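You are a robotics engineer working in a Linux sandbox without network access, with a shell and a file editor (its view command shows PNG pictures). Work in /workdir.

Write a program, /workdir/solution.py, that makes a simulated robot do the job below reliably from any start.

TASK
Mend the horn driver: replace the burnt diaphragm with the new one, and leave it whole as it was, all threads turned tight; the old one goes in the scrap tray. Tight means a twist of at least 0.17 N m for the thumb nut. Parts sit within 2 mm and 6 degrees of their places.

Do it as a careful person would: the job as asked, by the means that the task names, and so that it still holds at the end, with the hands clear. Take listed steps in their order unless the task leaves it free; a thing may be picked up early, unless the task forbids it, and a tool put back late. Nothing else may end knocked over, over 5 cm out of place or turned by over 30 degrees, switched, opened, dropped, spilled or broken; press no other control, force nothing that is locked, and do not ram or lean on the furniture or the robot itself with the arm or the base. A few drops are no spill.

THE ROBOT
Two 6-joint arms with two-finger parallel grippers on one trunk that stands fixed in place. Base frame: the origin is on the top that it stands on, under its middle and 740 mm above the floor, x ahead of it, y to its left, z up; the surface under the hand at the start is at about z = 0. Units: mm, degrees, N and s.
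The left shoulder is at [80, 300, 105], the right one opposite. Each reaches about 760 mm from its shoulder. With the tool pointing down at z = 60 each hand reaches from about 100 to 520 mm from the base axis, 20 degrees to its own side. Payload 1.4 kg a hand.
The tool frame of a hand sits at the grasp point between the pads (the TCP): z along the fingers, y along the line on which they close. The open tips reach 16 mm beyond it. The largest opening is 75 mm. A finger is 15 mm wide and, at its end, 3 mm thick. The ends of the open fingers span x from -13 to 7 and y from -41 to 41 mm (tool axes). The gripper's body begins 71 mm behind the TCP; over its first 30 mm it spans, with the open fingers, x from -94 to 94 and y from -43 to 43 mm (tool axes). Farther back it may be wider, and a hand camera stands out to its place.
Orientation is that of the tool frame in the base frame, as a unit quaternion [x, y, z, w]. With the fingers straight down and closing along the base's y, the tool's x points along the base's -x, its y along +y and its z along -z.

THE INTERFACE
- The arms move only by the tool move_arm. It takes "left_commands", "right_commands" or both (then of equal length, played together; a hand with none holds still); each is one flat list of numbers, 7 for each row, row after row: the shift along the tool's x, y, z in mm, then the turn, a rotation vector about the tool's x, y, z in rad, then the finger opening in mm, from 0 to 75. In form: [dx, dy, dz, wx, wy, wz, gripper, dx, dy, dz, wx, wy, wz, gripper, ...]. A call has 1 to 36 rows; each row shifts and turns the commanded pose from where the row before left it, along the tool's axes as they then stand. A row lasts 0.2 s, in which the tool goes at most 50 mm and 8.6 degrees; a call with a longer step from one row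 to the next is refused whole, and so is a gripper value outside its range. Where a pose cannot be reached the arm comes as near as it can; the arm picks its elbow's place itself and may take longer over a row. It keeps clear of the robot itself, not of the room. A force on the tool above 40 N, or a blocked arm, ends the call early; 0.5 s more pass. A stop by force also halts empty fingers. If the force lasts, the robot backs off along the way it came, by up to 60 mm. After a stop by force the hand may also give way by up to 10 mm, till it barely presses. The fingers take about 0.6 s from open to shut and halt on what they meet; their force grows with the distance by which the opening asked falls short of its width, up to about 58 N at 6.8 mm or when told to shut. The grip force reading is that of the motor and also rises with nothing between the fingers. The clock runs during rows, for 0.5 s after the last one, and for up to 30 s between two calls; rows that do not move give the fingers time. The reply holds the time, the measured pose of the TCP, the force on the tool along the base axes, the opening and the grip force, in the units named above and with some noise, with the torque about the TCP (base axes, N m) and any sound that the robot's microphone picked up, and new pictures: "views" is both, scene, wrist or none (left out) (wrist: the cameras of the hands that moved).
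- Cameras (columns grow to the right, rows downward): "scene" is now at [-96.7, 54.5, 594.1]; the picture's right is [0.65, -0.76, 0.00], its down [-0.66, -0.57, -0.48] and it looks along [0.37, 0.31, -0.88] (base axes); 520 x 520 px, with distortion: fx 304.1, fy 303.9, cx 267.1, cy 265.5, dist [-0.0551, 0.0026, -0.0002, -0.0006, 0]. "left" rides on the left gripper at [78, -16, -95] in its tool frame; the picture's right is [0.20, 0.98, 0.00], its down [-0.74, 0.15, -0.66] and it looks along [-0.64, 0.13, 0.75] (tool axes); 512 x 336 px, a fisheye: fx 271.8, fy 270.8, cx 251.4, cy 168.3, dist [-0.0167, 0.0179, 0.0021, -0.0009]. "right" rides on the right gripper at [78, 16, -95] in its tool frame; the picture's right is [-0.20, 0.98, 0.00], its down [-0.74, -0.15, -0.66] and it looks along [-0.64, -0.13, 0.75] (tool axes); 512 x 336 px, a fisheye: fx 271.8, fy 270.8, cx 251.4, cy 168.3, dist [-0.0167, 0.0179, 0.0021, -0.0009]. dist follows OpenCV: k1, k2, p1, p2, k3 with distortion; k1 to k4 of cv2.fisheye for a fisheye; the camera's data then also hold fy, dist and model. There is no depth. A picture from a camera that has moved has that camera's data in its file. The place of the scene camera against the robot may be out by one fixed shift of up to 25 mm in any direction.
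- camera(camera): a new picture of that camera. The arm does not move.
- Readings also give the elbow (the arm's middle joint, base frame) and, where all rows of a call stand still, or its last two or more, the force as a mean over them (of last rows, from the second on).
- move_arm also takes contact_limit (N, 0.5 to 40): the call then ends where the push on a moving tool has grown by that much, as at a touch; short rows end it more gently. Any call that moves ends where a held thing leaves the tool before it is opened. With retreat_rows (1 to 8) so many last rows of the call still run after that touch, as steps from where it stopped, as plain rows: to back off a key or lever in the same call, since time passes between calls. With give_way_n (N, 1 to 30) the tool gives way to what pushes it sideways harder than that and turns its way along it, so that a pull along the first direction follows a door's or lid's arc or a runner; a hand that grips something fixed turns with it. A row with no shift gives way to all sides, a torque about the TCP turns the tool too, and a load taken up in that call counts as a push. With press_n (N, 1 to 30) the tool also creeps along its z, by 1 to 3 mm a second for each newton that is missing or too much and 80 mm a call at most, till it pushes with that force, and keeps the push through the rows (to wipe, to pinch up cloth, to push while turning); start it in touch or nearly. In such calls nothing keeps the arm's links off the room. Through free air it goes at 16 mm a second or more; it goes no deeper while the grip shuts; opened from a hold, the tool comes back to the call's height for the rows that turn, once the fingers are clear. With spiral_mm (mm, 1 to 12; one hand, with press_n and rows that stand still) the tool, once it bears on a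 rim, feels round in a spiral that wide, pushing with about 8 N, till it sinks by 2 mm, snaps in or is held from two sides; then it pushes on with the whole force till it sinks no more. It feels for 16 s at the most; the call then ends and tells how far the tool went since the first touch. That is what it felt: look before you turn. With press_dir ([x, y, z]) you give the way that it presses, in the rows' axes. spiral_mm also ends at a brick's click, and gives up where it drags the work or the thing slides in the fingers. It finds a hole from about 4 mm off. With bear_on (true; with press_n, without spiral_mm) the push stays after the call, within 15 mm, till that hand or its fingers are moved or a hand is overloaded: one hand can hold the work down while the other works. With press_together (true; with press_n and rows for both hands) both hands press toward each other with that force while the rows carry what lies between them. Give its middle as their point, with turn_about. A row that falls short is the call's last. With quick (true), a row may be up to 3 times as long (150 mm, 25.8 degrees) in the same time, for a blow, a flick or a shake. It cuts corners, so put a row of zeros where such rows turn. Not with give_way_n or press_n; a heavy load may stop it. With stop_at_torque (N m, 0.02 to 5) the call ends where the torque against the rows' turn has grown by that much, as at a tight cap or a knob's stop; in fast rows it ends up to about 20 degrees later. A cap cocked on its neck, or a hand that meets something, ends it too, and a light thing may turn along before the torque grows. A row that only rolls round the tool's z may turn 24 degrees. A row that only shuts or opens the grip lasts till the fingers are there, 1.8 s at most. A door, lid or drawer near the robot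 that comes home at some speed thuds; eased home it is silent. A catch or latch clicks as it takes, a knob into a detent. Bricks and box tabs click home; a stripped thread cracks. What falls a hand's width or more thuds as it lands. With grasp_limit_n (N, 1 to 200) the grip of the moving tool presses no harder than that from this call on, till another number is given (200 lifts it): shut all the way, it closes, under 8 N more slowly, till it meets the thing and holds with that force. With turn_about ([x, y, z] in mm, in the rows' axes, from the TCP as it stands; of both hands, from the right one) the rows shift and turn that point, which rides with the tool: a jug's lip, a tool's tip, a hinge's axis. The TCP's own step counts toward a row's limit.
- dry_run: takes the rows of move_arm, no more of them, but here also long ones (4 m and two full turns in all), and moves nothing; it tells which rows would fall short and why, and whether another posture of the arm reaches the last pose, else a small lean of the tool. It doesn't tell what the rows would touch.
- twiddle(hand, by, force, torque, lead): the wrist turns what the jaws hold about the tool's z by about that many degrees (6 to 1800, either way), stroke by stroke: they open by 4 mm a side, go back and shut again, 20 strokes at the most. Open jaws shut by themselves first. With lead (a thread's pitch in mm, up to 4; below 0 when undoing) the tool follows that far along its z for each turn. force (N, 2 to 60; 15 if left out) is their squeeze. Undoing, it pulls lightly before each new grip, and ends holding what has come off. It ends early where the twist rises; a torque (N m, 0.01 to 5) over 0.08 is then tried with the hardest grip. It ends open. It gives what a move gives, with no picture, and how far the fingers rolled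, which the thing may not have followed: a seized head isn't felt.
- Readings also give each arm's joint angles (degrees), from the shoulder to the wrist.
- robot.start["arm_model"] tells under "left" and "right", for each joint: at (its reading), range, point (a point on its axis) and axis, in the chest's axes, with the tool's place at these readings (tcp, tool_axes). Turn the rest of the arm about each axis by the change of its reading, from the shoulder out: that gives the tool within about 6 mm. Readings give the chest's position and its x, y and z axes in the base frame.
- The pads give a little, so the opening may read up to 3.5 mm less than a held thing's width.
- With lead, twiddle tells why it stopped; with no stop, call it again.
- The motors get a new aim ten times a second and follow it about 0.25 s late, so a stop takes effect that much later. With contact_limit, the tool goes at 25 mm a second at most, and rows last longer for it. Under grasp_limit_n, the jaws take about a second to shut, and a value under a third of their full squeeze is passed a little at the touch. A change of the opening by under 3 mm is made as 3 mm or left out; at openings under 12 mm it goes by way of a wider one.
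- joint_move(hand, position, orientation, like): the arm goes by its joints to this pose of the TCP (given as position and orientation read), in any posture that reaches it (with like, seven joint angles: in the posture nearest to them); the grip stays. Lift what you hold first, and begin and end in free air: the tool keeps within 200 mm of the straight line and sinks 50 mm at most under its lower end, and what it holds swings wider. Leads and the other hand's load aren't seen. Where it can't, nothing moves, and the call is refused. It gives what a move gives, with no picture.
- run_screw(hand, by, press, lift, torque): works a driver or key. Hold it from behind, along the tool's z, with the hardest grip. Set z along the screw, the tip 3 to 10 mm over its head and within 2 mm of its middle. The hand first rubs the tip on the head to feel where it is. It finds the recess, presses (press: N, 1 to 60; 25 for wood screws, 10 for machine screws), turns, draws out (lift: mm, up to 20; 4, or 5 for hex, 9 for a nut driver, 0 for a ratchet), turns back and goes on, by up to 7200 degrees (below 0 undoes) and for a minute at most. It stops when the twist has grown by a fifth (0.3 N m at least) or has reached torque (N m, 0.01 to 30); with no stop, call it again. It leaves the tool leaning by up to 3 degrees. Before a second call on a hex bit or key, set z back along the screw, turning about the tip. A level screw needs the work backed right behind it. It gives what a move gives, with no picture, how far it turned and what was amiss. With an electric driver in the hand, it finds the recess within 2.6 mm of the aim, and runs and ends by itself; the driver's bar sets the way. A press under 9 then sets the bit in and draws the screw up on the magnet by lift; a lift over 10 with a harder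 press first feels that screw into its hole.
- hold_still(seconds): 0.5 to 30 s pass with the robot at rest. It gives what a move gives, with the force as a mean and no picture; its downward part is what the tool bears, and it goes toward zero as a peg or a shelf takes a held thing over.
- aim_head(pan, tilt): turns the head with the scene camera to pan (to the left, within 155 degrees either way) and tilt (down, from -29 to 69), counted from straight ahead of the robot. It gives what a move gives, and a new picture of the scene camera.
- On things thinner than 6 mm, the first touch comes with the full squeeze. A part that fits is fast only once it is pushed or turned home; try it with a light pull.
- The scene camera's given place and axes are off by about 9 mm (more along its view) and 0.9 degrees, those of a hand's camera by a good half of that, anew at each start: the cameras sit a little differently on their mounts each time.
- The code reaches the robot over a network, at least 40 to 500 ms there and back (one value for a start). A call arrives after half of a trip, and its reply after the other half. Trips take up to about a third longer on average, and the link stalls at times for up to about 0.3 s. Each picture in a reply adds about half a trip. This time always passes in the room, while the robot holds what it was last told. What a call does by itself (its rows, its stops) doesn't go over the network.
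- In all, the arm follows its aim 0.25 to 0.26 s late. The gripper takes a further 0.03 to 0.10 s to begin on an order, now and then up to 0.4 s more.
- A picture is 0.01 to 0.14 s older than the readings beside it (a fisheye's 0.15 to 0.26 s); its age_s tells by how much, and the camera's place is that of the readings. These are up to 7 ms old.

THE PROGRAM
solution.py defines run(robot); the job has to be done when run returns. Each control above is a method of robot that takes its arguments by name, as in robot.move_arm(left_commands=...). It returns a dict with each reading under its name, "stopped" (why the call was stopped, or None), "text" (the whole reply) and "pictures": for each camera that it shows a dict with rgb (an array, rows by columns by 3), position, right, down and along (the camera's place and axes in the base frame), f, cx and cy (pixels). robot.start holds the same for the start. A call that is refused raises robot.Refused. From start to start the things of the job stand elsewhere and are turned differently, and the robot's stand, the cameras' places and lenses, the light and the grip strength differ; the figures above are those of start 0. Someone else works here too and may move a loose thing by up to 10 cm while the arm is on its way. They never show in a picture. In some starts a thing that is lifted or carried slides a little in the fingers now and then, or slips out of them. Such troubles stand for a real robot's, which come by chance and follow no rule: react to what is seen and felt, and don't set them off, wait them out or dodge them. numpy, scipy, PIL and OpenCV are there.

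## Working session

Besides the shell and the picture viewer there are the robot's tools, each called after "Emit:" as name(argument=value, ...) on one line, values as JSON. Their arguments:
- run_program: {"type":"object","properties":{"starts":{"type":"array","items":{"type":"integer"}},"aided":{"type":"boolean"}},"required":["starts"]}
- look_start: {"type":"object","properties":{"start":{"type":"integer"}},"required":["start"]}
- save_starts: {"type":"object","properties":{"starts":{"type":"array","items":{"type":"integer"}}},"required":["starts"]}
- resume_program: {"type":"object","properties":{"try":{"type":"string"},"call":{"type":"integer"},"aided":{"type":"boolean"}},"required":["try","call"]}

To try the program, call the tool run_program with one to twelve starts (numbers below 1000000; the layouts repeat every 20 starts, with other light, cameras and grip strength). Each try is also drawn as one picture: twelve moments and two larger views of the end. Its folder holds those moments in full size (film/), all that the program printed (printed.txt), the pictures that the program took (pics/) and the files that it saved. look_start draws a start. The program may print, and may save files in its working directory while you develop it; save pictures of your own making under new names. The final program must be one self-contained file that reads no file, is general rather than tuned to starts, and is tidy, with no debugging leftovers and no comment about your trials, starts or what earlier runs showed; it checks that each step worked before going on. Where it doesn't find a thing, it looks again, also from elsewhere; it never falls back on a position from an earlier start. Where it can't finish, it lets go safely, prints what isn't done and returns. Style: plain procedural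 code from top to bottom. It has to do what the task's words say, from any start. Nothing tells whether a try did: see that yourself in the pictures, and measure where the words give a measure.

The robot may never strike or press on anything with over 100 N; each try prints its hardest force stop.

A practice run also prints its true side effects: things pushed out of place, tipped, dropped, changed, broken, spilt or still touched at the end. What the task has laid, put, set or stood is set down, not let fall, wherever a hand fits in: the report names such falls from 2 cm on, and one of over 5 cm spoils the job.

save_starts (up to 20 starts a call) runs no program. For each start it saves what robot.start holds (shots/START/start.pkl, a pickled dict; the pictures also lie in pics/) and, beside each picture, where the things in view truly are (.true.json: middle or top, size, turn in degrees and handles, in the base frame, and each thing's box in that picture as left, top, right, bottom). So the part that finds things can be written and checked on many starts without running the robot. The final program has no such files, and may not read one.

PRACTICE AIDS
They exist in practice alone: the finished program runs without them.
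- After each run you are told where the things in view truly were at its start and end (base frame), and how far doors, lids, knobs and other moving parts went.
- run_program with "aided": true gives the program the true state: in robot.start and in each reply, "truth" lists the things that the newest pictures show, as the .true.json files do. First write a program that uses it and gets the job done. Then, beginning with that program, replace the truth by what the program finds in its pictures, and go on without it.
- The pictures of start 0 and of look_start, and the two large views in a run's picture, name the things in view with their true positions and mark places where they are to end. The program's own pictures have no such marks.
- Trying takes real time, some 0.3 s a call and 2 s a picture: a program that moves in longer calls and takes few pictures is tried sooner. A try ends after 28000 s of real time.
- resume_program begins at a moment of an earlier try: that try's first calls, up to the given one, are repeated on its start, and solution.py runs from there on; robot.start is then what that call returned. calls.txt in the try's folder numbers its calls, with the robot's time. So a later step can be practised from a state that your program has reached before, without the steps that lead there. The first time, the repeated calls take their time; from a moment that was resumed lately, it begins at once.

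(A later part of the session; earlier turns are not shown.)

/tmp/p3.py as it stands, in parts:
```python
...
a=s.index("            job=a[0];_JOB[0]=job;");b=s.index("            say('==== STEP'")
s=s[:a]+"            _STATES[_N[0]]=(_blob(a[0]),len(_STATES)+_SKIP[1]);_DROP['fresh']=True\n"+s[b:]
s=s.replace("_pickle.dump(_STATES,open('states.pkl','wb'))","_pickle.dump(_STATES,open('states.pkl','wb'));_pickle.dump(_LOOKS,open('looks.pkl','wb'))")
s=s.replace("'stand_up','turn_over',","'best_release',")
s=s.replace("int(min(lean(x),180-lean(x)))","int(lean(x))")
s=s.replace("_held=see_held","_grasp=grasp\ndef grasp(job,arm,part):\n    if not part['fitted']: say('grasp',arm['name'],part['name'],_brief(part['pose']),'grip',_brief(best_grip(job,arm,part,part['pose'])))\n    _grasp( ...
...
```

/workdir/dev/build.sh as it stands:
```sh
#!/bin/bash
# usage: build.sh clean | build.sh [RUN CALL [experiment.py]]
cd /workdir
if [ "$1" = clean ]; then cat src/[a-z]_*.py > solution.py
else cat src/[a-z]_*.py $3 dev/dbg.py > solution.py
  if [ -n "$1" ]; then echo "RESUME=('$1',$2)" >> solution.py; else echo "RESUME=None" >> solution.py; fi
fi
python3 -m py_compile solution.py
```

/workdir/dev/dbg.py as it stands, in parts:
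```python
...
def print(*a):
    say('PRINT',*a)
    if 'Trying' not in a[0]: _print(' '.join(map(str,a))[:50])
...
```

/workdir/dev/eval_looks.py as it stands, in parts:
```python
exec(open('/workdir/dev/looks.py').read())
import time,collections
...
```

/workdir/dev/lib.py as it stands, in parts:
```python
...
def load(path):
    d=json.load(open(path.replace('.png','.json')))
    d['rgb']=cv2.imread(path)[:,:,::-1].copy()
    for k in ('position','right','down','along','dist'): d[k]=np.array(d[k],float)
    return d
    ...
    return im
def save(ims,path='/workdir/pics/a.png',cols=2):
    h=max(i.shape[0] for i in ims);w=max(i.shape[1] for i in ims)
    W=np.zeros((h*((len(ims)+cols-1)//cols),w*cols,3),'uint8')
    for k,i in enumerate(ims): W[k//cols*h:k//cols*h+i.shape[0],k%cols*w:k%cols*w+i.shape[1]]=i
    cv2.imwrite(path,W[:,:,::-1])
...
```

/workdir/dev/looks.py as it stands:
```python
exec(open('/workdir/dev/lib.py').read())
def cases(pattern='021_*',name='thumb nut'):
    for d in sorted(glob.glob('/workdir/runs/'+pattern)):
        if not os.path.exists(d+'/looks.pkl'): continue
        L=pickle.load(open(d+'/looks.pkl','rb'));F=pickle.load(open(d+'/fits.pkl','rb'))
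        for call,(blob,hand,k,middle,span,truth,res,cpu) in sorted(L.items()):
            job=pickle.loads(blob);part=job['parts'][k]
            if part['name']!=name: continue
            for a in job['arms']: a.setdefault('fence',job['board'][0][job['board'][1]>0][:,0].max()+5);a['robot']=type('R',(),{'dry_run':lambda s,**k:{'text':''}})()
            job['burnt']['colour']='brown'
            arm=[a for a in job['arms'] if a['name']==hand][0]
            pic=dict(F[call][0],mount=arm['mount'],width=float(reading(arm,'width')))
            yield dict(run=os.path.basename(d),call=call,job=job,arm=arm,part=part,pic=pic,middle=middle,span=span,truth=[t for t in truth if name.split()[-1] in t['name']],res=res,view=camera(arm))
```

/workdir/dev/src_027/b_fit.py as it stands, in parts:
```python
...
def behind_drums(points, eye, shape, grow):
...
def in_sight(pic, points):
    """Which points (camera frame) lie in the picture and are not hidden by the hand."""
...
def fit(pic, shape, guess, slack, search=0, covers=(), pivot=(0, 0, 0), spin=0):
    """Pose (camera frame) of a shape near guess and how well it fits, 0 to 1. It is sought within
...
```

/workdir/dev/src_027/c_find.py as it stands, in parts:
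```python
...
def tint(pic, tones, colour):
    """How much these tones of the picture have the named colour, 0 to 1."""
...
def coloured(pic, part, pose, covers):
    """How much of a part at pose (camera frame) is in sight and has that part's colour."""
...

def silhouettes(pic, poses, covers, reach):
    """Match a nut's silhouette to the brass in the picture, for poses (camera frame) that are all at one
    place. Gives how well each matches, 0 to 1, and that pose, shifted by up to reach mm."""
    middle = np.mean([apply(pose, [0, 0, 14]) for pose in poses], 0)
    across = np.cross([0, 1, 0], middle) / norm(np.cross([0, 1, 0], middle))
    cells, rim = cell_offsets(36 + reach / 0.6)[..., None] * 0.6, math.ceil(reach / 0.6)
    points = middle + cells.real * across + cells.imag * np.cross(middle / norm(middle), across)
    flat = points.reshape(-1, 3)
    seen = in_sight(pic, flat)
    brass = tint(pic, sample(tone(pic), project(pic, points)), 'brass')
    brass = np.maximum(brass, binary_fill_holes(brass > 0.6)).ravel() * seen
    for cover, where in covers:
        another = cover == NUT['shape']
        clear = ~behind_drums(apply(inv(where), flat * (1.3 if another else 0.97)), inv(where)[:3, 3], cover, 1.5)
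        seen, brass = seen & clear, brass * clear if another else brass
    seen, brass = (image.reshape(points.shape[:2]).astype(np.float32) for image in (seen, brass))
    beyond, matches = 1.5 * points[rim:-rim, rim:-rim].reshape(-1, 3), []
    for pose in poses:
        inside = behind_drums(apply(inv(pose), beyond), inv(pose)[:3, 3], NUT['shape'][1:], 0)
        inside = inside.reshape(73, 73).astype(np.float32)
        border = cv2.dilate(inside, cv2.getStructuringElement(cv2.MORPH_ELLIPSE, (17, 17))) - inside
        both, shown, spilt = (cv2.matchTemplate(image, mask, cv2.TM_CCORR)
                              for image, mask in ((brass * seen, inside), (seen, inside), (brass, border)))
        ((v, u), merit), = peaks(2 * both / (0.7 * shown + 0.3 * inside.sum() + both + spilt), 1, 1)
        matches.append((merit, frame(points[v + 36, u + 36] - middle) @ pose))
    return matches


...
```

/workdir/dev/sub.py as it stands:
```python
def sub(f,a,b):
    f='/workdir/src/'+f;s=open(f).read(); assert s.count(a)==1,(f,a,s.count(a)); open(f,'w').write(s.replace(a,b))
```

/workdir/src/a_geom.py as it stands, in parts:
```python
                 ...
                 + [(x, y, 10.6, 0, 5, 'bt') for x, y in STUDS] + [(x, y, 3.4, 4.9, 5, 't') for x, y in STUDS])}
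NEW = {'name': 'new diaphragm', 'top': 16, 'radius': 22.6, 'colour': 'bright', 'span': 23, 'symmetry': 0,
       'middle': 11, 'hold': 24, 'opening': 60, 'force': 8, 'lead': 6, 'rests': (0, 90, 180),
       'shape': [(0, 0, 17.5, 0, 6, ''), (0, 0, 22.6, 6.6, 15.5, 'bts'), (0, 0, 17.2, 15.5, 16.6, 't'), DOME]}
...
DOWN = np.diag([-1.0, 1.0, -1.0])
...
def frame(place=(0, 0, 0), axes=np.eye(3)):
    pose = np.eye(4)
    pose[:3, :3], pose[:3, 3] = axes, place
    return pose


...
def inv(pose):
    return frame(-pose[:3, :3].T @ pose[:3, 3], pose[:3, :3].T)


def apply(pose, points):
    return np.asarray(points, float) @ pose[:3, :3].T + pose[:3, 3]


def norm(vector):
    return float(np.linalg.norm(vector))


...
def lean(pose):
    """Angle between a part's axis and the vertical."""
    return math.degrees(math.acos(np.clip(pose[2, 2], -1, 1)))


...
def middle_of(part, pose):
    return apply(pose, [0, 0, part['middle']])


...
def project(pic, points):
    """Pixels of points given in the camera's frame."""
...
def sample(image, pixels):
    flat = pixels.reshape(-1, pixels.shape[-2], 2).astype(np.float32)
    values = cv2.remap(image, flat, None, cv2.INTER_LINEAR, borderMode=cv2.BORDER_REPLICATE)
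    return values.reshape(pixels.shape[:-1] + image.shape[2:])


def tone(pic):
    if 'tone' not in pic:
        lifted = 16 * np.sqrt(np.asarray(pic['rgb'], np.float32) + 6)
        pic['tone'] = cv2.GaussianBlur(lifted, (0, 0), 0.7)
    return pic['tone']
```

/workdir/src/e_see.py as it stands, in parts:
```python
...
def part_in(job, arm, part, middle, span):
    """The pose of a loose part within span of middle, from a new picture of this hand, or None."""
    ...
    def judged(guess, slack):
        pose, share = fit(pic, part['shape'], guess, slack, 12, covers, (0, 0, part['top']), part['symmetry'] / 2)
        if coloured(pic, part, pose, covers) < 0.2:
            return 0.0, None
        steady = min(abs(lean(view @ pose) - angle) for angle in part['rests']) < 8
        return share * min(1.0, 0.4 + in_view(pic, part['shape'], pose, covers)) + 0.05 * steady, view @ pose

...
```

```bash
cd /workdir && cat > /tmp/m1.py <<'E'
exec(open('/workdir/dev/looks.py').read())
tiles=[];seen=set()
for c in cases('02[1-7]_*','new diaphragm'):
    t=[t for t in c['truth'] if 'new' in t['name']]
    if not t or c['res'] is None: continue
    tilt=t[0]['tilt']
    key=(c['run'],tilt//20)
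    if tilt<20 and key in seen: continue
    seen.add(key)
    px=project(c['pic'],apply(inv(c['view']),middle_of(NEW,c['res'])))
    im=cv2.getRectSubPix(np.ascontiguousarray(c['pic']['rgb']),(84,84),tuple(map(float,px)))
    im=cv2.resize(im,None,fx=1.8,fy=1.8,interpolation=cv2.INTER_CUBIC)
    cv2.putText(im,'%s %d t%d'%(c['run'][-4:],c['call'],tilt),(2,12),0,.42,(255,255,0),1)
    tiles.append((-tilt,len(tiles),im))
tiles=[t[2] for t in sorted(tiles)][:72]
while len(tiles)%12: tiles.append(tiles[0]*0)
cv2.imwrite('pics/a.png',np.vstack([np.hstack(tiles[i:i+12]) for i in range(0,len(tiles),12)])[...,::-1])
E
python3 /tmp/m1.py
```

```text
(no output)
```

View /workdir/pics/a.png

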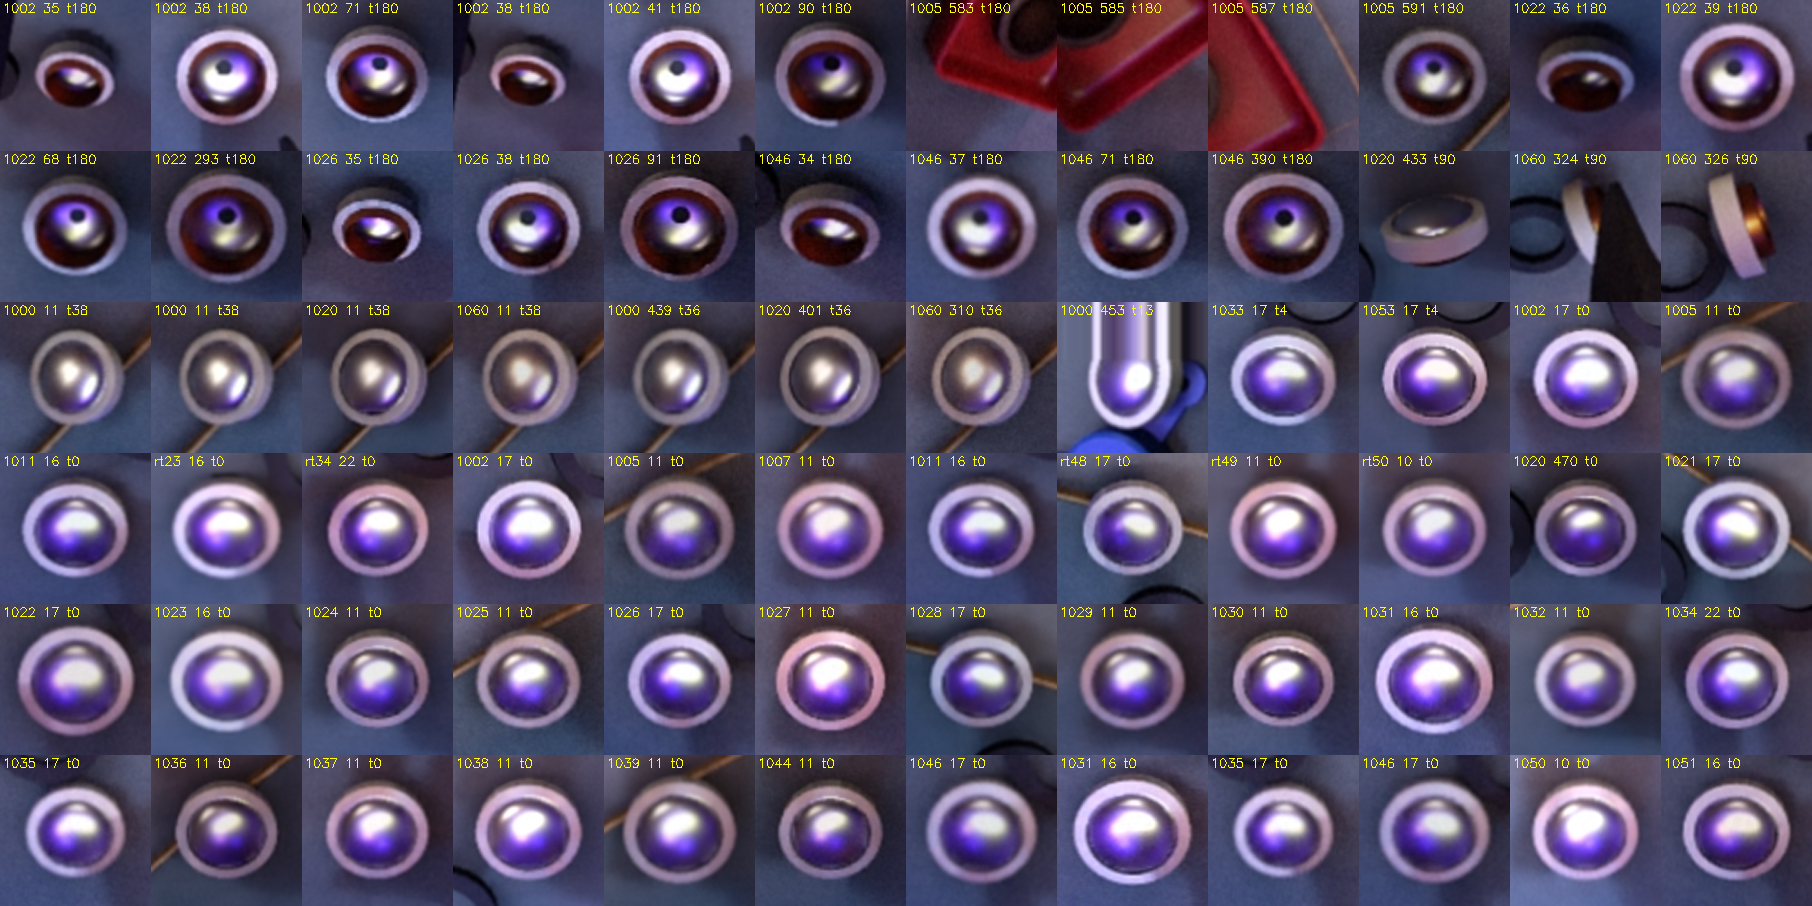

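```bash
cd /workdir && python3 - <<'E'
exec(open('dev/sub.py').read())
sub('c_find.py','''def silhouettes(pic''','''def copper(pic, pose):
    """How much copper shows where the new diaphragm at pose (camera frame) would show its coil;
    below 0 where that is missing."""
    spots = 16 * np.exp(1j * np.radians(np.arange(0, 360, 10)))
    coil = np.c_[spots.real, spots.imag, np.full(len(spots), 4)]
    seen = in_sight(pic, apply(pose, coil)) & ~behind_drums(coil, inv(pose)[:3, 3], NEW['shape'][1:], 0)
    return float(np.mean((tint(pic, sample(tone(pic), project(pic, apply(pose, coil))), 'red') - 0.15) * seen))


def silhouettes(pic''')
sub('e_see.py','''        pose, share = fit(pic, part['shape'], guess, slack, 12, covers, (0, 0, part['top']), part['symmetry'] / 2)
        if coloured''','''        pose, share = fit(pic, part['shape'], guess, slack, 12, covers, (0, 0, part['top']), part['symmetry'] / 2)
        flipped = pose @ frame([0, 0, 2 * part['middle']], DOWN)
        if part is job['new'] and copper(pic, flipped) > copper(pic, pose):
            pose, share = fit(pic, part['shape'], flipped, slack, 0, covers, (0, 0, part['top']))
        if coloured''')
E
dev/build.sh; cat dev/lib.py | head -20
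cat > /tmp/m2.py <<'E'
exec(open('/workdir/dev/looks.py').read())
n=0;bad=0;up=[]
for c in cases('02[1-7]_*','new diaphragm'):
    t=[t for t in c['truth'] if 'new' in t['name']]
    picture=lambda arm:c['pic'];glimpse_driver=lambda *a:None
    c['part']['shape']=NEW['shape'];c['part']['rests']=NEW['rests']
    p=part_in(c['job'],c['arm'],c['part'],c['middle'],c['span'])
    tilt=t[0]['tilt'] if t else -1
    if p is None:
        if t or c['res'] is not None: print(c['run'][:3],c['run'][-4:],c['call'],tilt,'None','was',c['res'] is not None,end=' | ')
        continue
    q=inv(c['view'])@p;a,b=copper(c['pic'],q),copper(c['pic'],q@frame([0,0,22],DOWN))
    d=middle_of(NEW,p)-t[0]['centre'] if t else np.zeros(3)+99
    if tilt>8 or lean(p)>8 or norm(d)>25: print(c['run'][:3],c['run'][-4:],c['call'],tilt,int(lean(p)),'%.2f %.2f'%(a,b),int(norm(d)),end=' | ')
    else: up.append(a-b)
print();print(len(up),np.round(sorted(up)[:8],3))
E
time python3 /tmp/m2.py
```

```text
import glob,pickle,json,sys,os
for f in sorted(glob.glob('/workdir/src/[a-x]_*.py')): exec(open(f).read())
def load(path):
    d=json.load(open(path.replace('.png','.json')))
    d['rgb']=cv2.imread(path)[:,:,::-1].copy()
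    for k in ('position','right','down','along','dist'): d[k]=np.array(d[k],float)
    return d
def nominal(hand):
    s=1 if hand=='left' else -1
    R=np.array([[s*.2031,.9791,0],[-.7383,s*.1532,-.6569],[-.6432,s*.1334,.754]]).T
    return frame([78,-16*s,-95.5],Rotation.from_matrix(R).as_matrix())
def draw(pic,uvs,scale=3,crop=None,gamma=.7,text=None):
    im=(255*(pic['rgb']/255.)**gamma).astype('uint8')
    im=cv2.resize(im,None,fx=scale,fy=scale,interpolation=cv2.INTER_CUBIC)
    for uv,col in uvs:
        for u,v in np.asarray(uv).reshape(-1,2):
            if abs(u)<2000 and abs(v)<2000: cv2.circle(im,(int(((u+.5)*scale-.5)*8),int(((v+.5)*scale-.5)*8)),6,col,-1,cv2.LINE_AA,3)
    if crop: im=np.ascontiguousarray(im[int(crop[1]*scale):int(crop[3]*scale),int(crop[0]*scale):int(crop[2]*scale)])
    if text: cv2.putText(im,text,(4,14),0,.5,(255,255,0),1,cv2.LINE_AA)
    return im
021 1000 11 38 37 0.00 -0.15 2 | 021 1000 439 36 36 0.00 -0.15 4 | 021 1000 453 13 7 0.00 -0.10 6 | 021 1000 455 13 13 0.00 -0.15 4 | 021 1002 35 180 178 0.50 0.00 11 | 021 1002 38 180 174 0.19 0.00 14 | 021 1002 71 180 178 0.52 0.00 12 | 021 rt34 50 0 1 0.00 -0.15 33 | 021 rt34 272 0 0 0.00 -0.15 29 | 023 1000 11 38 37 0.00 -0.15 2 | 023 1002 38 180 179 0.58 0.00 9 | 023 1002 41 180 177 0.30 0.00 7 | 023 1002 90 180 179 0.64 0.00 10 | 023 1005 583 180 None was True | 023 1005 585 180 124 0.16 0.77 398 | 023 1005 587 180 67 0.67 0.82 402 | 023 1005 591 180 178 0.15 0.00 5 | 024 1020 11 38 36 0.00 -0.15 1 | 024 1020 401 36 35 0.00 -0.15 7 | 024 1020 433 90 88 0.00 -0.15 5 | 024 1022 36 180 178 0.52 0.00 10 | 024 1022 39 180 173 0.34 0.00 12 | 024 1022 68 180 178 0.23 0.00 8 | 024 1022 293 180 179 0.58 0.00 9 | 024 1026 35 180 178 0.55 0.00 4 | 024 1026 38 180 178 0.26 0.00 1 | 024 1026 91 180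 179 0.71 0.00 1 | 025 1034 405 0 0 0.00 -0.15 27 | 026 1046 34 180 178 0.71 0.00 7 | 026 1046 37 180 3 0.00 -0.00 9 | 026 1046 71 180 178 0.46 0.00 1 | 026 1046 390 180 177 0.53 0.00 5 | 026 1054 37 0 1 0.00 -0.15 34 | 026 1054 83 0 0 0.00 -0.15 29 | 026 1054 396 0 0 0.00 -0.15 30 | 026 1056 333 0 18 0.00 -0.15 27 | 027 1060 11 38 37 0.00 -0.15 2 | 027 1060 310 36 35 0.00 -0.15 4 | 027 1060 324 90 86 0.08 -0.06 25 | 027 1060 326 90 87 0.59 -0.09 3 | 
135 [0.058 0.092 0.108 0.129 0.15  0.15  0.15  0.15 ]
real	1m51.163s
user	1m48.926s
sys	0m2.040s
```

```bash
cd /workdir && cat > /tmp/m3.py <<'E'
exec(open('/workdir/dev/looks.py').read())
out=[]
for c in cases('02[1-7]_*','new diaphragm'):
    t=[t for t in c['truth'] if 'new' in t['name']]
    if not t or c['res'] is None: continue
    p=c['res']
    if norm(middle_of(NEW,p)-t[0]['centre'])>45: continue
    q=inv(c['view'])@p
    if (lean(p)>90)!=(t[0]['tilt']>90) and abs(t[0]['tilt']-90)>20: q=q@frame([0,0,22],DOWN)
    pic={k:v for k,v in c['pic'].items()}
    out.append((c['run'],c['call'],t[0]['tilt'],pic,q))
pickle.dump(out,open('/tmp/newlooks.pkl','wb'))
E
python3 /tmp/m3.py
cat > /tmp/m4.py <<'E'
exec(open('/workdir/dev/lib.py').read())
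L=pickle.load(open('/tmp/newlooks.pkl','rb'))
F=frame([0,0,22],DOWN)
def cop(pic,pose,radii,z,th,bl):
    spots=np.array(radii)[:,None]*np.exp(1j*np.radians(np.arange(0,360,10)))
    coil=np.stack([spots.real,spots.imag,np.full(spots.shape,z)],-1)
    flat=coil.reshape(-1,3)
    seen=(in_sight(pic,apply(pose,flat))&~behind_drums(flat,inv(pose)[:3,3],NEW['shape'][1:],0)).reshape(spots.shape)
    r,g,b=np.moveaxis(np.log(sample(tone(pic),project(pic,apply(pose,coil)))),-1,0)
    t=np.clip(np.minimum(r-g-th,r-b-bl)/.2,0,1)
    return (t*seen).max(0).mean(),seen.max(0).mean()
for radii in ([16],[14,15.5,17],[13,14.5,16,17.5]):
  for th,bl in ((.25,.02),(.18,.02),(.15,.05),(.12,.1)):
    a=sorted(cop(p,q,radii,4,th,bl)[0] for _,_,t,p,q in L if t>150)
    b=sorted(cop(p,q@F,radii,4,th,bl)[0] for _,_,t,p,q in L if t<60)
    print(radii,th,bl,np.round(a[:4],2),np.round(b[-4:],2))
E
python3 /tmp/m4.py
```

```text
[16] 0.25 0.02 [0.15 0.26 0.34 0.41] [0. 0. 0. 0.]
[16] 0.18 0.02 [0.4  0.51 0.59 0.62] [0. 0. 0. 0.]
[16] 0.15 0.05 [0.45 0.55 0.58 0.65] [0. 0. 0. 0.]
[16] 0.12 0.1 [0.29 0.38 0.48 0.52] [0. 0. 0. 0.]
[14, 15.5, 17] 0.25 0.02 [0.47 0.47 0.51 0.55] [0. 0. 0. 0.]
[14, 15.5, 17] 0.18 0.02 [0.62 0.66 0.68 0.69] [0.   0.   0.   0.01]
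[14, 15.5, 17] 0.15 0.05 [0.62 0.66 0.67 0.68] [0. 0. 0. 0.]
[14, 15.5, 17] 0.12 0.1 [0.55 0.58 0.59 0.63] [0. 0. 0. 0.]
[13, 14.5, 16, 17.5] 0.25 0.02 [0.47 0.48 0.51 0.51] [0. 0. 0. 0.]
[13, 14.5, 16, 17.5] 0.18 0.02 [0.64 0.66 0.68 0.69] [0. 0. 0. 0.]
[13, 14.5, 16, 17.5] 0.15 0.05 [0.67 0.68 0.71 0.72] [0.   0.   0.   0.01]
[13, 14.5, 16, 17.5] 0.12 0.1 [0.6  0.62 0.63 0.64] [0. 0. 0. 0.]
```

```bash
cd /workdir && python3 - <<'E'
exec(open('dev/sub.py').read())
sub('c_find.py','''    spots = 16 * np.exp(1j * np.radians(np.arange(0, 360, 10)))
    coil = np.c_[spots.real, spots.imag, np.full(len(spots), 4)]
    seen = in_sight(pic, apply(pose, coil)) & ~behind_drums(coil, inv(pose)[:3, 3], NEW['shape'][1:], 0)
    return float(np.mean((tint(pic, sample(tone(pic), project(pic, apply(pose, coil))), 'red') - 0.15) * seen))
''','''    spots = np.outer([14, 15.5, 17], np.exp(1j * np.radians(np.arange(0, 360, 10)))).ravel()
    coil = np.c_[spots.real, spots.imag, np.full(len(spots), 4)]
    seen = in_sight(pic, apply(pose, coil)) & ~behind_drums(coil, inv(pose)[:3, 3], NEW['shape'][1:], 0)
    red = tint(pic, sample(tone(pic), project(pic, apply(pose, coil))), 'red') * seen
    return float(np.mean(red.reshape(3, -1).max(0)) - 0.15 * seen.mean())
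''')
sub('e_see.py','''        if part is job['new'] and copper(pic, flipped) > copper(pic, pose):
            pose, share = fit(pic, part['shape'], flipped, slack, 0, covers, (0, 0, part['top']))
        if coloured(pic, part, pose, covers) < 0.2:
''','''        coil = (copper(pic, pose), copper(pic, flipped)) if part is job['new'] else (0, 0)
        if coil[1] > coil[0]:
            pose, share = fit(pic, part['shape'], flipped, slack, 0, covers, (0, 0, part['top']))
        if coloured(pic, part, pose, covers) < 0.2 or min(coil) > 0.1:
''')
E
time python3 /tmp/m2.py; cat src/d_arm.py src/g_nuts.py
```

```text
021 1000 11 38 37 0.00 -0.15 2 | 021 1000 439 36 36 0.00 -0.15 4 | 021 1000 453 13 7 0.00 -0.10 6 | 021 1000 455 13 13 0.00 -0.15 4 | 021 1002 35 180 178 0.71 0.00 11 | 021 1002 38 180 174 0.32 0.00 14 | 021 1002 71 180 178 0.74 0.00 12 | 021 rt34 50 0 1 0.00 -0.15 33 | 021 rt34 272 0 0 0.00 -0.15 29 | 023 1000 11 38 37 0.00 -0.15 2 | 023 1002 38 180 179 0.77 0.00 9 | 023 1002 41 180 177 0.32 0.00 7 | 023 1002 90 180 179 0.75 0.00 10 | 023 1005 583 180 None was True | 023 1005 585 180 None was True | 023 1005 587 180 None was True | 023 1005 591 180 178 0.45 0.00 5 | 024 1020 11 38 36 0.00 -0.15 1 | 024 1020 401 36 35 0.00 -0.15 7 | 024 1020 433 90 88 0.00 -0.15 5 | 024 1022 36 180 178 0.74 0.00 10 | 024 1022 39 180 173 0.42 0.00 12 | 024 1022 68 180 178 0.62 0.00 8 | 024 1022 293 180 179 0.66 0.00 9 | 024 1026 35 180 178 0.74 0.00 4 | 024 1026 38 180 178 0.39 0.00 1 | 024 1026 91 180 179 0.73 0.00 1 | 025 1034 405 0 0 0.00 -0.15 27 | 026 1046 34 180 178 0.83 0.00 7 | 026 1046 37 180 176 0.37 0.00 9 | 026 1046 71 180 178 0.67 0.00 1 | 026 1046 390 180 177 0.62 0.00 5 | 026 1054 37 0 1 0.00 -0.14 34 | 026 1054 83 0 0 0.00 -0.15 29 | 026 1054 396 0 0 0.00 -0.15 30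 | 026 1056 333 0 18 0.00 -0.15 27 | 027 1060 11 38 37 0.00 -0.15 2 | 027 1060 310 36 35 0.00 -0.15 4 | 027 1060 324 90 86 0.15 -0.06 25 | 027 1060 326 90 87 0.69 -0.08 3 | 
135 [0.064 0.094 0.111 0.131 0.15  0.15  0.15  0.15 ]
# ---------------------------------------------------------------- one arm
# An arm is a dict. Its true pose is the read one plus an error that is learnt from its camera:
# steady offsets of the joints and of the room, and a rest that holds until the next picture.
# Its wrist stays behind a fence, the x at which the board ends: tall things stand beyond.

RADII = np.arange(100, 521, 15)


def new_arm(robot, name):
    side = 1 if name == 'left' else -1
    axes = np.array([[0.2031 * side, 0.9791, 0], [-0.7383, 0.1532 * side, -0.6569], [-0.6432, 0.1334 * side, 0.754]])
    mount = frame([78, -16 * side, -95.5], Rotation.from_matrix(axes.T).as_matrix())
    spread = np.array([1.5, 1, 1, 1, 2, 2, 4, 15, 15, 3, 4.0])
    arm = {'robot': robot, 'name': name, 'reply': robot.start, 'grip': 75.0, 'mount': mount, 'calibrated': False,
           'model': {key: np.array(value, float) for key, value in robot.start['arm_model'][name].items()},
           'chest': frame(robot.start['chest position'], np.array(robot.start['chest axes'], float).T),
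           'offsets': np.zeros(11), 'doubt': np.diag(spread ** 2), 'rest': np.zeros(6),
           'held': None, 'hold': None, 'meant': None, 'fence': math.inf}
    arm['base'] = apply(arm['chest'], arm['model']['point'][0])[:2]
    arm['home'] = read_pose(arm)[:3, 3]
    arm['ceilings'] = [next((z for z in np.arange(TRAVEL_Z, 20, -10)
                             if reaches(arm, upright([*arm['base'] + [r, 0], z + 5], 0))), 0.0) for r in RADII]
    return arm


def reading(arm, what):
    return np.array(arm['reply'][arm['name'] + '_' + what], float)


def read_pose(arm):
    return frame(reading(arm, 'position'), Rotation.from_quat(reading(arm, 'orientation')).as_matrix())


def chain(arm, angles):
    """The tool's pose at these joint angles, and how a degree of each joint shifts and turns it."""
    model, link, joints = arm['model'], arm['chest'], []
    for point, axis, change in zip(model['point'], model['axis'], angles - model['at']):
        joints.append((apply(link, point), link[:3, :3] @ axis))
        axes = turn(axis * change)
        link = link @ frame(point - axes @ point, axes)
    pose = link @ frame(model['tcp'], model['tool_axes'].T)
    points, axes = np.array(joints).transpose(1, 0, 2)
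    return pose, np.c_[np.radians(np.cross(axes, pose[:3, 3] - points)), axes].T


def difference(pose, goal):
    return np.r_[goal[:3, 3] - pose[:3, 3], turn_of(goal[:3, :3] @ pose[:3, :3].T)]


def displaced(pose, by):
    return frame(pose[:3, 3] + by[:3], turn(by[3:]) @ pose[:3, :3])


def joints_for(arm, goal, angles):
    for _ in range(12):
        pose, slopes = chain(arm, angles)
        step = np.linalg.solve(slopes.T @ slopes + 1e-3 * np.eye(7), slopes.T @ difference(pose, goal))
        angles = angles + step / max(1.0, np.abs(step).max() / 25)
        if np.abs(step).max() < 0.3:
            break
    return angles


def error_slopes(arm, angles):
    pose, slopes = chain(arm, angles)
    return np.c_[slopes, np.eye(6)[:, :3], np.r_[np.radians(np.cross([0, 0, 1], pose[:3, 3])), 0, 0, 1]]


def error_at(arm, angles):
    return error_slopes(arm, angles) @ arm['offsets'] + arm['rest']


def tool(arm):
    return displaced(read_pose(arm), error_at(arm, reading(arm, 'joint angles')))


def camera(arm):
    return tool(arm) @ arm['mount']


def learn(arm, true):
    """Take in a measured true pose of the tool."""
    slopes, doubt = error_slopes(arm, reading(arm, 'joint angles')), arm['doubt']
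    error = difference(read_pose(arm), true)
    gain = doubt @ slopes.T @ np.linalg.inv(slopes @ doubt @ slopes.T + np.diag([4, 4, 4, 0.5, 0.5, 0.8]))
    arm['offsets'] = arm['offsets'] + gain @ (error - slopes @ arm['offsets'])
    arm['doubt'] = doubt - gain @ slopes @ doubt
    arm['rest'] = error - slopes @ arm['offsets']


def upright(place, yaw):
    return frame(place, turn([0, 0, yaw]) @ DOWN)


def yaw_of(pose):
    return math.degrees(math.atan2(-pose[0, 1], pose[1, 1]))


def heading(arm, place):
    """The yaw at which the wrist is in the middle of its range over this place."""
    return math.degrees(math.atan2(place[1] - arm['base'][1], place[0] - arm['base'][0]))


def twist(arm, pose):
    return wrap(yaw_of(pose) - heading(arm, pose[:3, 3]))


def reaches(arm, pose):
    angles = joints_for(arm, pose, arm['model']['at'])
    low, high = arm['model']['range'].T
    margin = np.minimum((high - low) / 2 - 0.5, 1.0)
    return gap(chain(arm, angles)[0], pose)[0] < 1 and bool(np.all((angles > low + margin) & (angles < high - margin)))


def ceiling(arm, place):
    """How high the hand can travel over this place, pointing down."""
    return float(np.interp(norm(place[:2] - arm['base']), RADII, arm['ceilings'], 0, 0))


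def gap(pose, goal):
    by = difference(pose, goal)
    return norm(by[:3]), norm(by[3:])


def rows_along(arm, poses, step=25.0, angle=7.0, start=None):
    """Rows that take the tool from where it is, or from start, through these true poses."""
    here, angles, rows = tool(arm) if start is None else start, reading(arm, 'joint angles'), []
    last = displaced(here, -error_at(arm, angles))
    for goal in poses:
        by = difference(here, goal)
        count = max(1, math.ceil(max(norm(by[:3]) / step, norm(by[3:]) / angle)))
        for k in range(1, count + 1):
            pose = displaced(here, by * k / count)
            angles = joints_for(arm, displaced(pose, -error_at(arm, angles)), angles)
            aim = displaced(pose, -error_at(arm, angles))
            change, last = inv(last) @ aim, aim
            rows.append([*change[:3, 3], *np.radians(turn_of(change[:3, :3]))])
        here = goal
    return rows


def still(count):
    return [[0.0] * 6] * count


def commands(arm, rows):
    return {arm['name'] + '_commands': [float(value) for row in rows for value in [*row, arm['grip']]]}


def clear_of_body(arm, pose):
    """Whether the arm gets down to this pose, with some room, without meeting the robot itself."""
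    inward = arm['base'] - pose[:2, 3]
    if norm(inward) > 220:
        return True
    pose = frame([*6 * inward / norm(inward), -4]) @ pose
    rows = rows_along(arm, [upright([*pose[:2, 3], TRAVEL_Z - 20], yaw_of(pose)), pose], 500, 120)
    return 'fall short' not in arm['robot'].dry_run(**commands(arm, rows))['text']


def play(arm, rows, **options):
    """Run rows. Tells whether a limit that was asked for ended them; any other stop, or a lost part, is a mishap."""
    options = {name: value for name, value in options.items() if value is not None}
    for start in range(0, len(rows), 36):
        arm['reply'] = arm['robot'].move_arm(**commands(arm, rows[start:start + 36]), **options)
        stopped, arm['meant'] = arm['reply']['stopped'] or '', None
        if arm['held'] and ('left the tool' in stopped or reading(arm, 'width') < arm['held']['radius']):
            part, arm['held'] = arm['held'], None
            last = levelled(tool(arm) @ arm['hold'])
            part.update(pose=raised(last, BOARD_Z - last[2, 3]), fitted=False)
            raise Mishap('the %s slipped out of the fingers' % part['name'])
        if 'leant on' in arm['reply']['text']:
            arm['fence'] = min(arm['fence'], apply(tool(arm), WRIST)[0]) - 10
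            raise Mishap('the arm touched something')
        if stopped and 'asked' not in stopped:
            raise Mishap(stopped)
        if stopped:
            return True
    return False


def move(arm, goal, within=3.0, tries=5, **options):
    """Go to goal, and make up for the soft joints until the readings are within so many mm of it,
    or the tool bears on something in its way. Tells whether a limit that was asked for ended that."""
    for _ in range(tries):
        distance, angle = gap(tool(arm), goal)
        blocked = reading(arm, 'wrist_force')[2] > 14 and goal[2, 3] < tool(arm)[2, 3]
        if blocked or distance <= within and angle <= max(within, 1.5):
            break
        if play(arm, rows_along(arm, [goal]), **options):
            return True
    return False


def station(arm, pose):
    """The place over which the upright hand stands before it goes down to pose, and after."""
    return min((apply(pose, [0, 0, -back]) for back in (25, 100)), key=lambda place: norm(place[:2] - arm['base']))


def rise(arm):
    here = tool(arm)
    place = station(arm, here)
    if here[2, 3] < ceiling(arm, place) - 8:
        out = here @ frame([0, 0, -25])
        top = upright([*place[:2], ceiling(arm, place)], yaw_of(here))
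        play(arm, rows_along(arm, [out, top] if top[2, 3] > out[2, 3] else [top]))
        move(arm, top, 8, 2)


def travel(arm, place, yaw):
    """Rise, and go over place at the travelling height."""
    rise(arm)
    here = tool(arm)
    ends = np.array([[*here[:2, 3], twist(arm, here)], [*place[:2], wrap(yaw - heading(arm, place))]])
    count = math.ceil(max(norm(ends[1, :2] - ends[0, :2]) / 24, abs(ends[1, 2] - ends[0, 2]) / 6.5, 1))
    poses = [upright([*p[:2], ceiling(arm, p)], heading(arm, p) + p[2]) for p in np.linspace(*ends, count + 1)[1:]]
    play(arm, rows_along(arm, poses, 35, 8))
    move(arm, poses[-1], 8, 2)


def lower(arm, goal, lead, depth):
    """Feel the way down to goal until the tool bears on something, or is depth below goal. The tool
    is kept on goal's vertical until it is lead above it. Gives the height over goal at the end."""
    heights = [tool(arm)[2, 3] - goal[2, 3]]
    for _ in range(40):
        free = heights[-1] > lead + 0.5 and reading(arm, 'wrist_force')[2] < 3
        play(arm, rows_along(arm, [raised(goal, heights[-1] - 2) if free else raised(tool(arm), -2)]))
        heights.append(tool(arm)[2, 3] - goal[2, 3])
        stalled = len(heights) > 2 and heights[-3] - heights[-1] < 1 and reading(arm, 'wrist_force')[2] > 4
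        if stalled or heights[-1] < -depth:
            break
    return heights[-1]


def set_grip(arm, opening, force=200):
    arm['grip'] = float(opening)
    play(arm, still(2), grasp_limit_n=force)


def picture(arm, rows=()):
    play(arm, [*rows, *still(1)], views='wrist')
    return dict(arm['reply']['pictures'][arm['name']], mount=arm['mount'], width=float(reading(arm, 'width')))


def calibrate(arm):
    """Find where the camera sits against the fingers."""
    pics = []
    for opening in (45, 75):
        set_grip(arm, opening)
        pics.append(picture(arm))
    mount, share = fit_mount(pics, arm['mount'])
    if share > 0.6:
        arm.update(mount=mount, calibrated=True)


# ---------------------------------------------------------------- the thumb nuts
# The wrist turns them stroke by stroke, at a height where the finger tips clear the cap's hub.

TURN_Z = 105.5
SWING = 105.0


def arc(job, nut, start, end):
    """Poses of the tool round a nut, from one twist of the wrist to another."""
    place = [*(job['driver'] @ nut['seat'])[:2, 3], TURN_Z]
    twists = np.linspace(start, end, math.ceil(abs(end - start) / 23.5) + 1)
    return [upright(place, heading(job['arm'], place) + angle) for angle in twists]


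def reach_round(job, nut, wrist):
    """Bring the open fingers down round a nut that is on its stud."""
    arm = job['arm']
    goal = arc(job, nut, wrist, wrist)[0]
    arm['grip'] = 38
    go_over(job, arm, goal[:3, 3], yaw_of(goal))
    see_driver(job)
    move(arm, raised(goal, 20), 2)
    measure_height(job, nut)
    if move(arm, goal, 2, contact_limit=TOUCH):
        raise Mishap('the fingers do not get round the nut')


def measure_height(job, nut):
    nut['seat'][2, 3] += see_seated(job, nut, [0.5, 0.5, 3, 0.5, 0.5, 0.1])[2, 3]
    nut['seat'][2, 3] = np.clip(nut['seat'][2, 3], HOME_Z, FREE_Z)


def swing_to(job, nut, wrist):
    """Open the fingers and turn them round the nut, without it."""
    arm = job['arm']
    arm['grip'] = 38
    for _ in range(3):
        poses = arc(job, nut, twist(arm, tool(arm)), wrist)
        if abs(twist(arm, tool(arm)) - wrist) < 8:
            move(arm, poses[-1], 2, 3)
            return
        rows = rows_along(arm, poses[1:], 50, 25, arm['meant'])
        if play(arm, still(1) + rows, quick=True, stop_at_torque=0.3):
            see_driver(job)
            move(arm, arc(job, nut, twist(arm, tool(arm)), wrist)[0], 2, 3)
    raise Mishap('the fingers catch on something round the nut')


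def stroke(job, nut, way, opening, limit):
    """Grip the nut and turn it, up (way 1) or down (-1). Tells whether the twist rose to the limit."""
    arm = job['arm']
    poses = arc(job, nut, -way * SWING, way * SWING)
    arm['grip'] = opening
    stopped = play(arm, still(1) + rows_along(arm, poses[1:], 50, 25), quick=True, stop_at_torque=limit)
    if reading(arm, 'finger_force') < 5 or reading(arm, 'width') < 20.5:
        raise Mishap('the fingers missed the nut')
    arm['meant'] = None if stopped else poses[-1]
    nut['seat'][2, 3] += (twist(arm, tool(arm)) + way * SWING) / THREAD * (FREE_Z - HOME_Z)
    return stopped


def comes_off(arm):
    """Pull lightly on the gripped nut; where it holds, ease off again."""
    before = tool(arm)[2, 3]
    for pull in (15, 5, 5, 5, 5):
        play(arm, [[0, 0, -pull / 2, 0, 0, 0]] * 2)
        if reading(arm, 'wrist_force')[2] < -6.5:
            break
        if tool(arm)[2, 3] - before > 6:
            return True
    play(arm, [[0, 0, 0.6 * abs(reading(arm, 'wrist_force')[2]), 0, 0, 0]] * 2)
    return False


def unscrew(job, nut):
    arm = job['arm']
    reach_round(job, nut, -SWING)
    for count in range(24):
        swing_to(job, nut, -SWING)
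        if count in (0, 2, 7) or count > 12:
            measure_height(job, nut)
            swing_to(job, nut, -SWING)
        near_home = nut['seat'][2, 3] < HOME_Z + 0.5
        last = nut['seat'][2, 3] > FREE_Z - 0.55
        stroke(job, nut, 1, 0 if near_home else 19 if last else 21, 0.7)
        if last:
            hold = inv(tool(arm)) @ job['driver'] @ frame([*nut['seat'][:2, 3], FREE_Z])
            hold[1, 3] = 0
            if comes_off(arm):
                arm.update(held=nut, hold=hold)
                nut.update(fitted=False, pose=tool(arm) @ hold)
                nut['seat'][2, 3] = FREE_Z
                see_held(arm, picture(arm))
                rise(arm)
                return
    raise Mishap('a thumb nut does not come off')


def start_thread(job, nut):
    """Set the nut on its stud and turn it until a light pull shows that it has caught."""
    arm = job['arm']
    pick_up(job, nut)
    nut['seat'][2, 3] = FREE_Z
    for _ in range(3):
        bring_to_seat(job, nut, SWING)
        axis = frame((tool(arm) @ arm['hold'])[:3, 3])
        poses = [axis @ about_z(-angle) @ inv(axis) @ tool(arm) for angle in np.linspace(0, 2 * SWING, 16)[1:]]
        play(arm, rows_along(arm, poses, 50, 25), quick=True, stop_at_torque=0.25)
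        if not comes_off(arm):
            arm['held'], nut['fitted'] = None, True
            nut['seat'][2, 3] -= 0.5
            set_grip(arm, 38)
            return
    set_aside(job, arm)
    raise Mishap('a thumb nut does not catch its thread')


def twist_felt(arm, count, idle=0.0):
    """Turn on in small steps until the twist is well over what counts as tight; gives the twists."""
    twists = []
    while len(twists) < count and (len(twists) < 2 or np.mean(twists[-2:]) < TIGHT + 0.1):
        play(arm, [[0, 0, 0, 0, 0, math.radians(4)]])
        twists.append(reading(arm, 'wrist_torque')[2] - idle)
    return twists


def run_down(job, nut):
    """Turn a nut, with the fingers round it, down to its seat."""
    for count in range(20):
        swing_to(job, nut, SWING)
        if count in (0, 5):
            measure_height(job, nut)
            swing_to(job, nut, SWING)
        if stroke(job, nut, -1, 20, 0.14) or nut['seat'][2, 3] < HOME_Z - 0.6:
            swing_to(job, nut, 50)
            measure_height(job, nut)
            if nut['seat'][2, 3] < HOME_Z + 1.3:
                return
    raise Mishap('a thumb nut does not go down its stud')


def screw_on(job, nut, wrist=SWING):
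    if nut['fitted']:
        reach_round(job, nut, wrist)
    else:
        start_thread(job, nut)
    if nut['seat'][2, 3] > HOME_Z + 1.3:
        run_down(job, nut)


def tighten(job, nut):
    """Turn on until the nut bears the twist, over and above the wrist's own friction."""
    arm = job['arm']
    screw_on(job, nut, 50)
    for _ in range(3):
        idle = np.mean(twist_felt(arm, 4)[1:])
        set_grip(arm, 0)
        twists = twist_felt(arm, 14, idle)
        set_grip(arm, 38)
        if np.mean(twists[-2:] if len(twists) < 14 else twists[-6:]) > TIGHT + 0.04:
            return
        run_down(job, nut)
    raise Mishap('a thumb nut does not get tight')
real	1m47.400s
user	1m45.669s
sys	0m1.601s
```

```bash
cd /workdir && sed -i "s/^DROPS=.*/DROPS={'thu':0,'bac':0,'bur':.2,'new':.9}/" dev/dbg.py && dev/build.sh && python3 dev/lint.py; rm -rf dev/src_028; cp -r src dev/src_028
```

```text
unused [] long []
```

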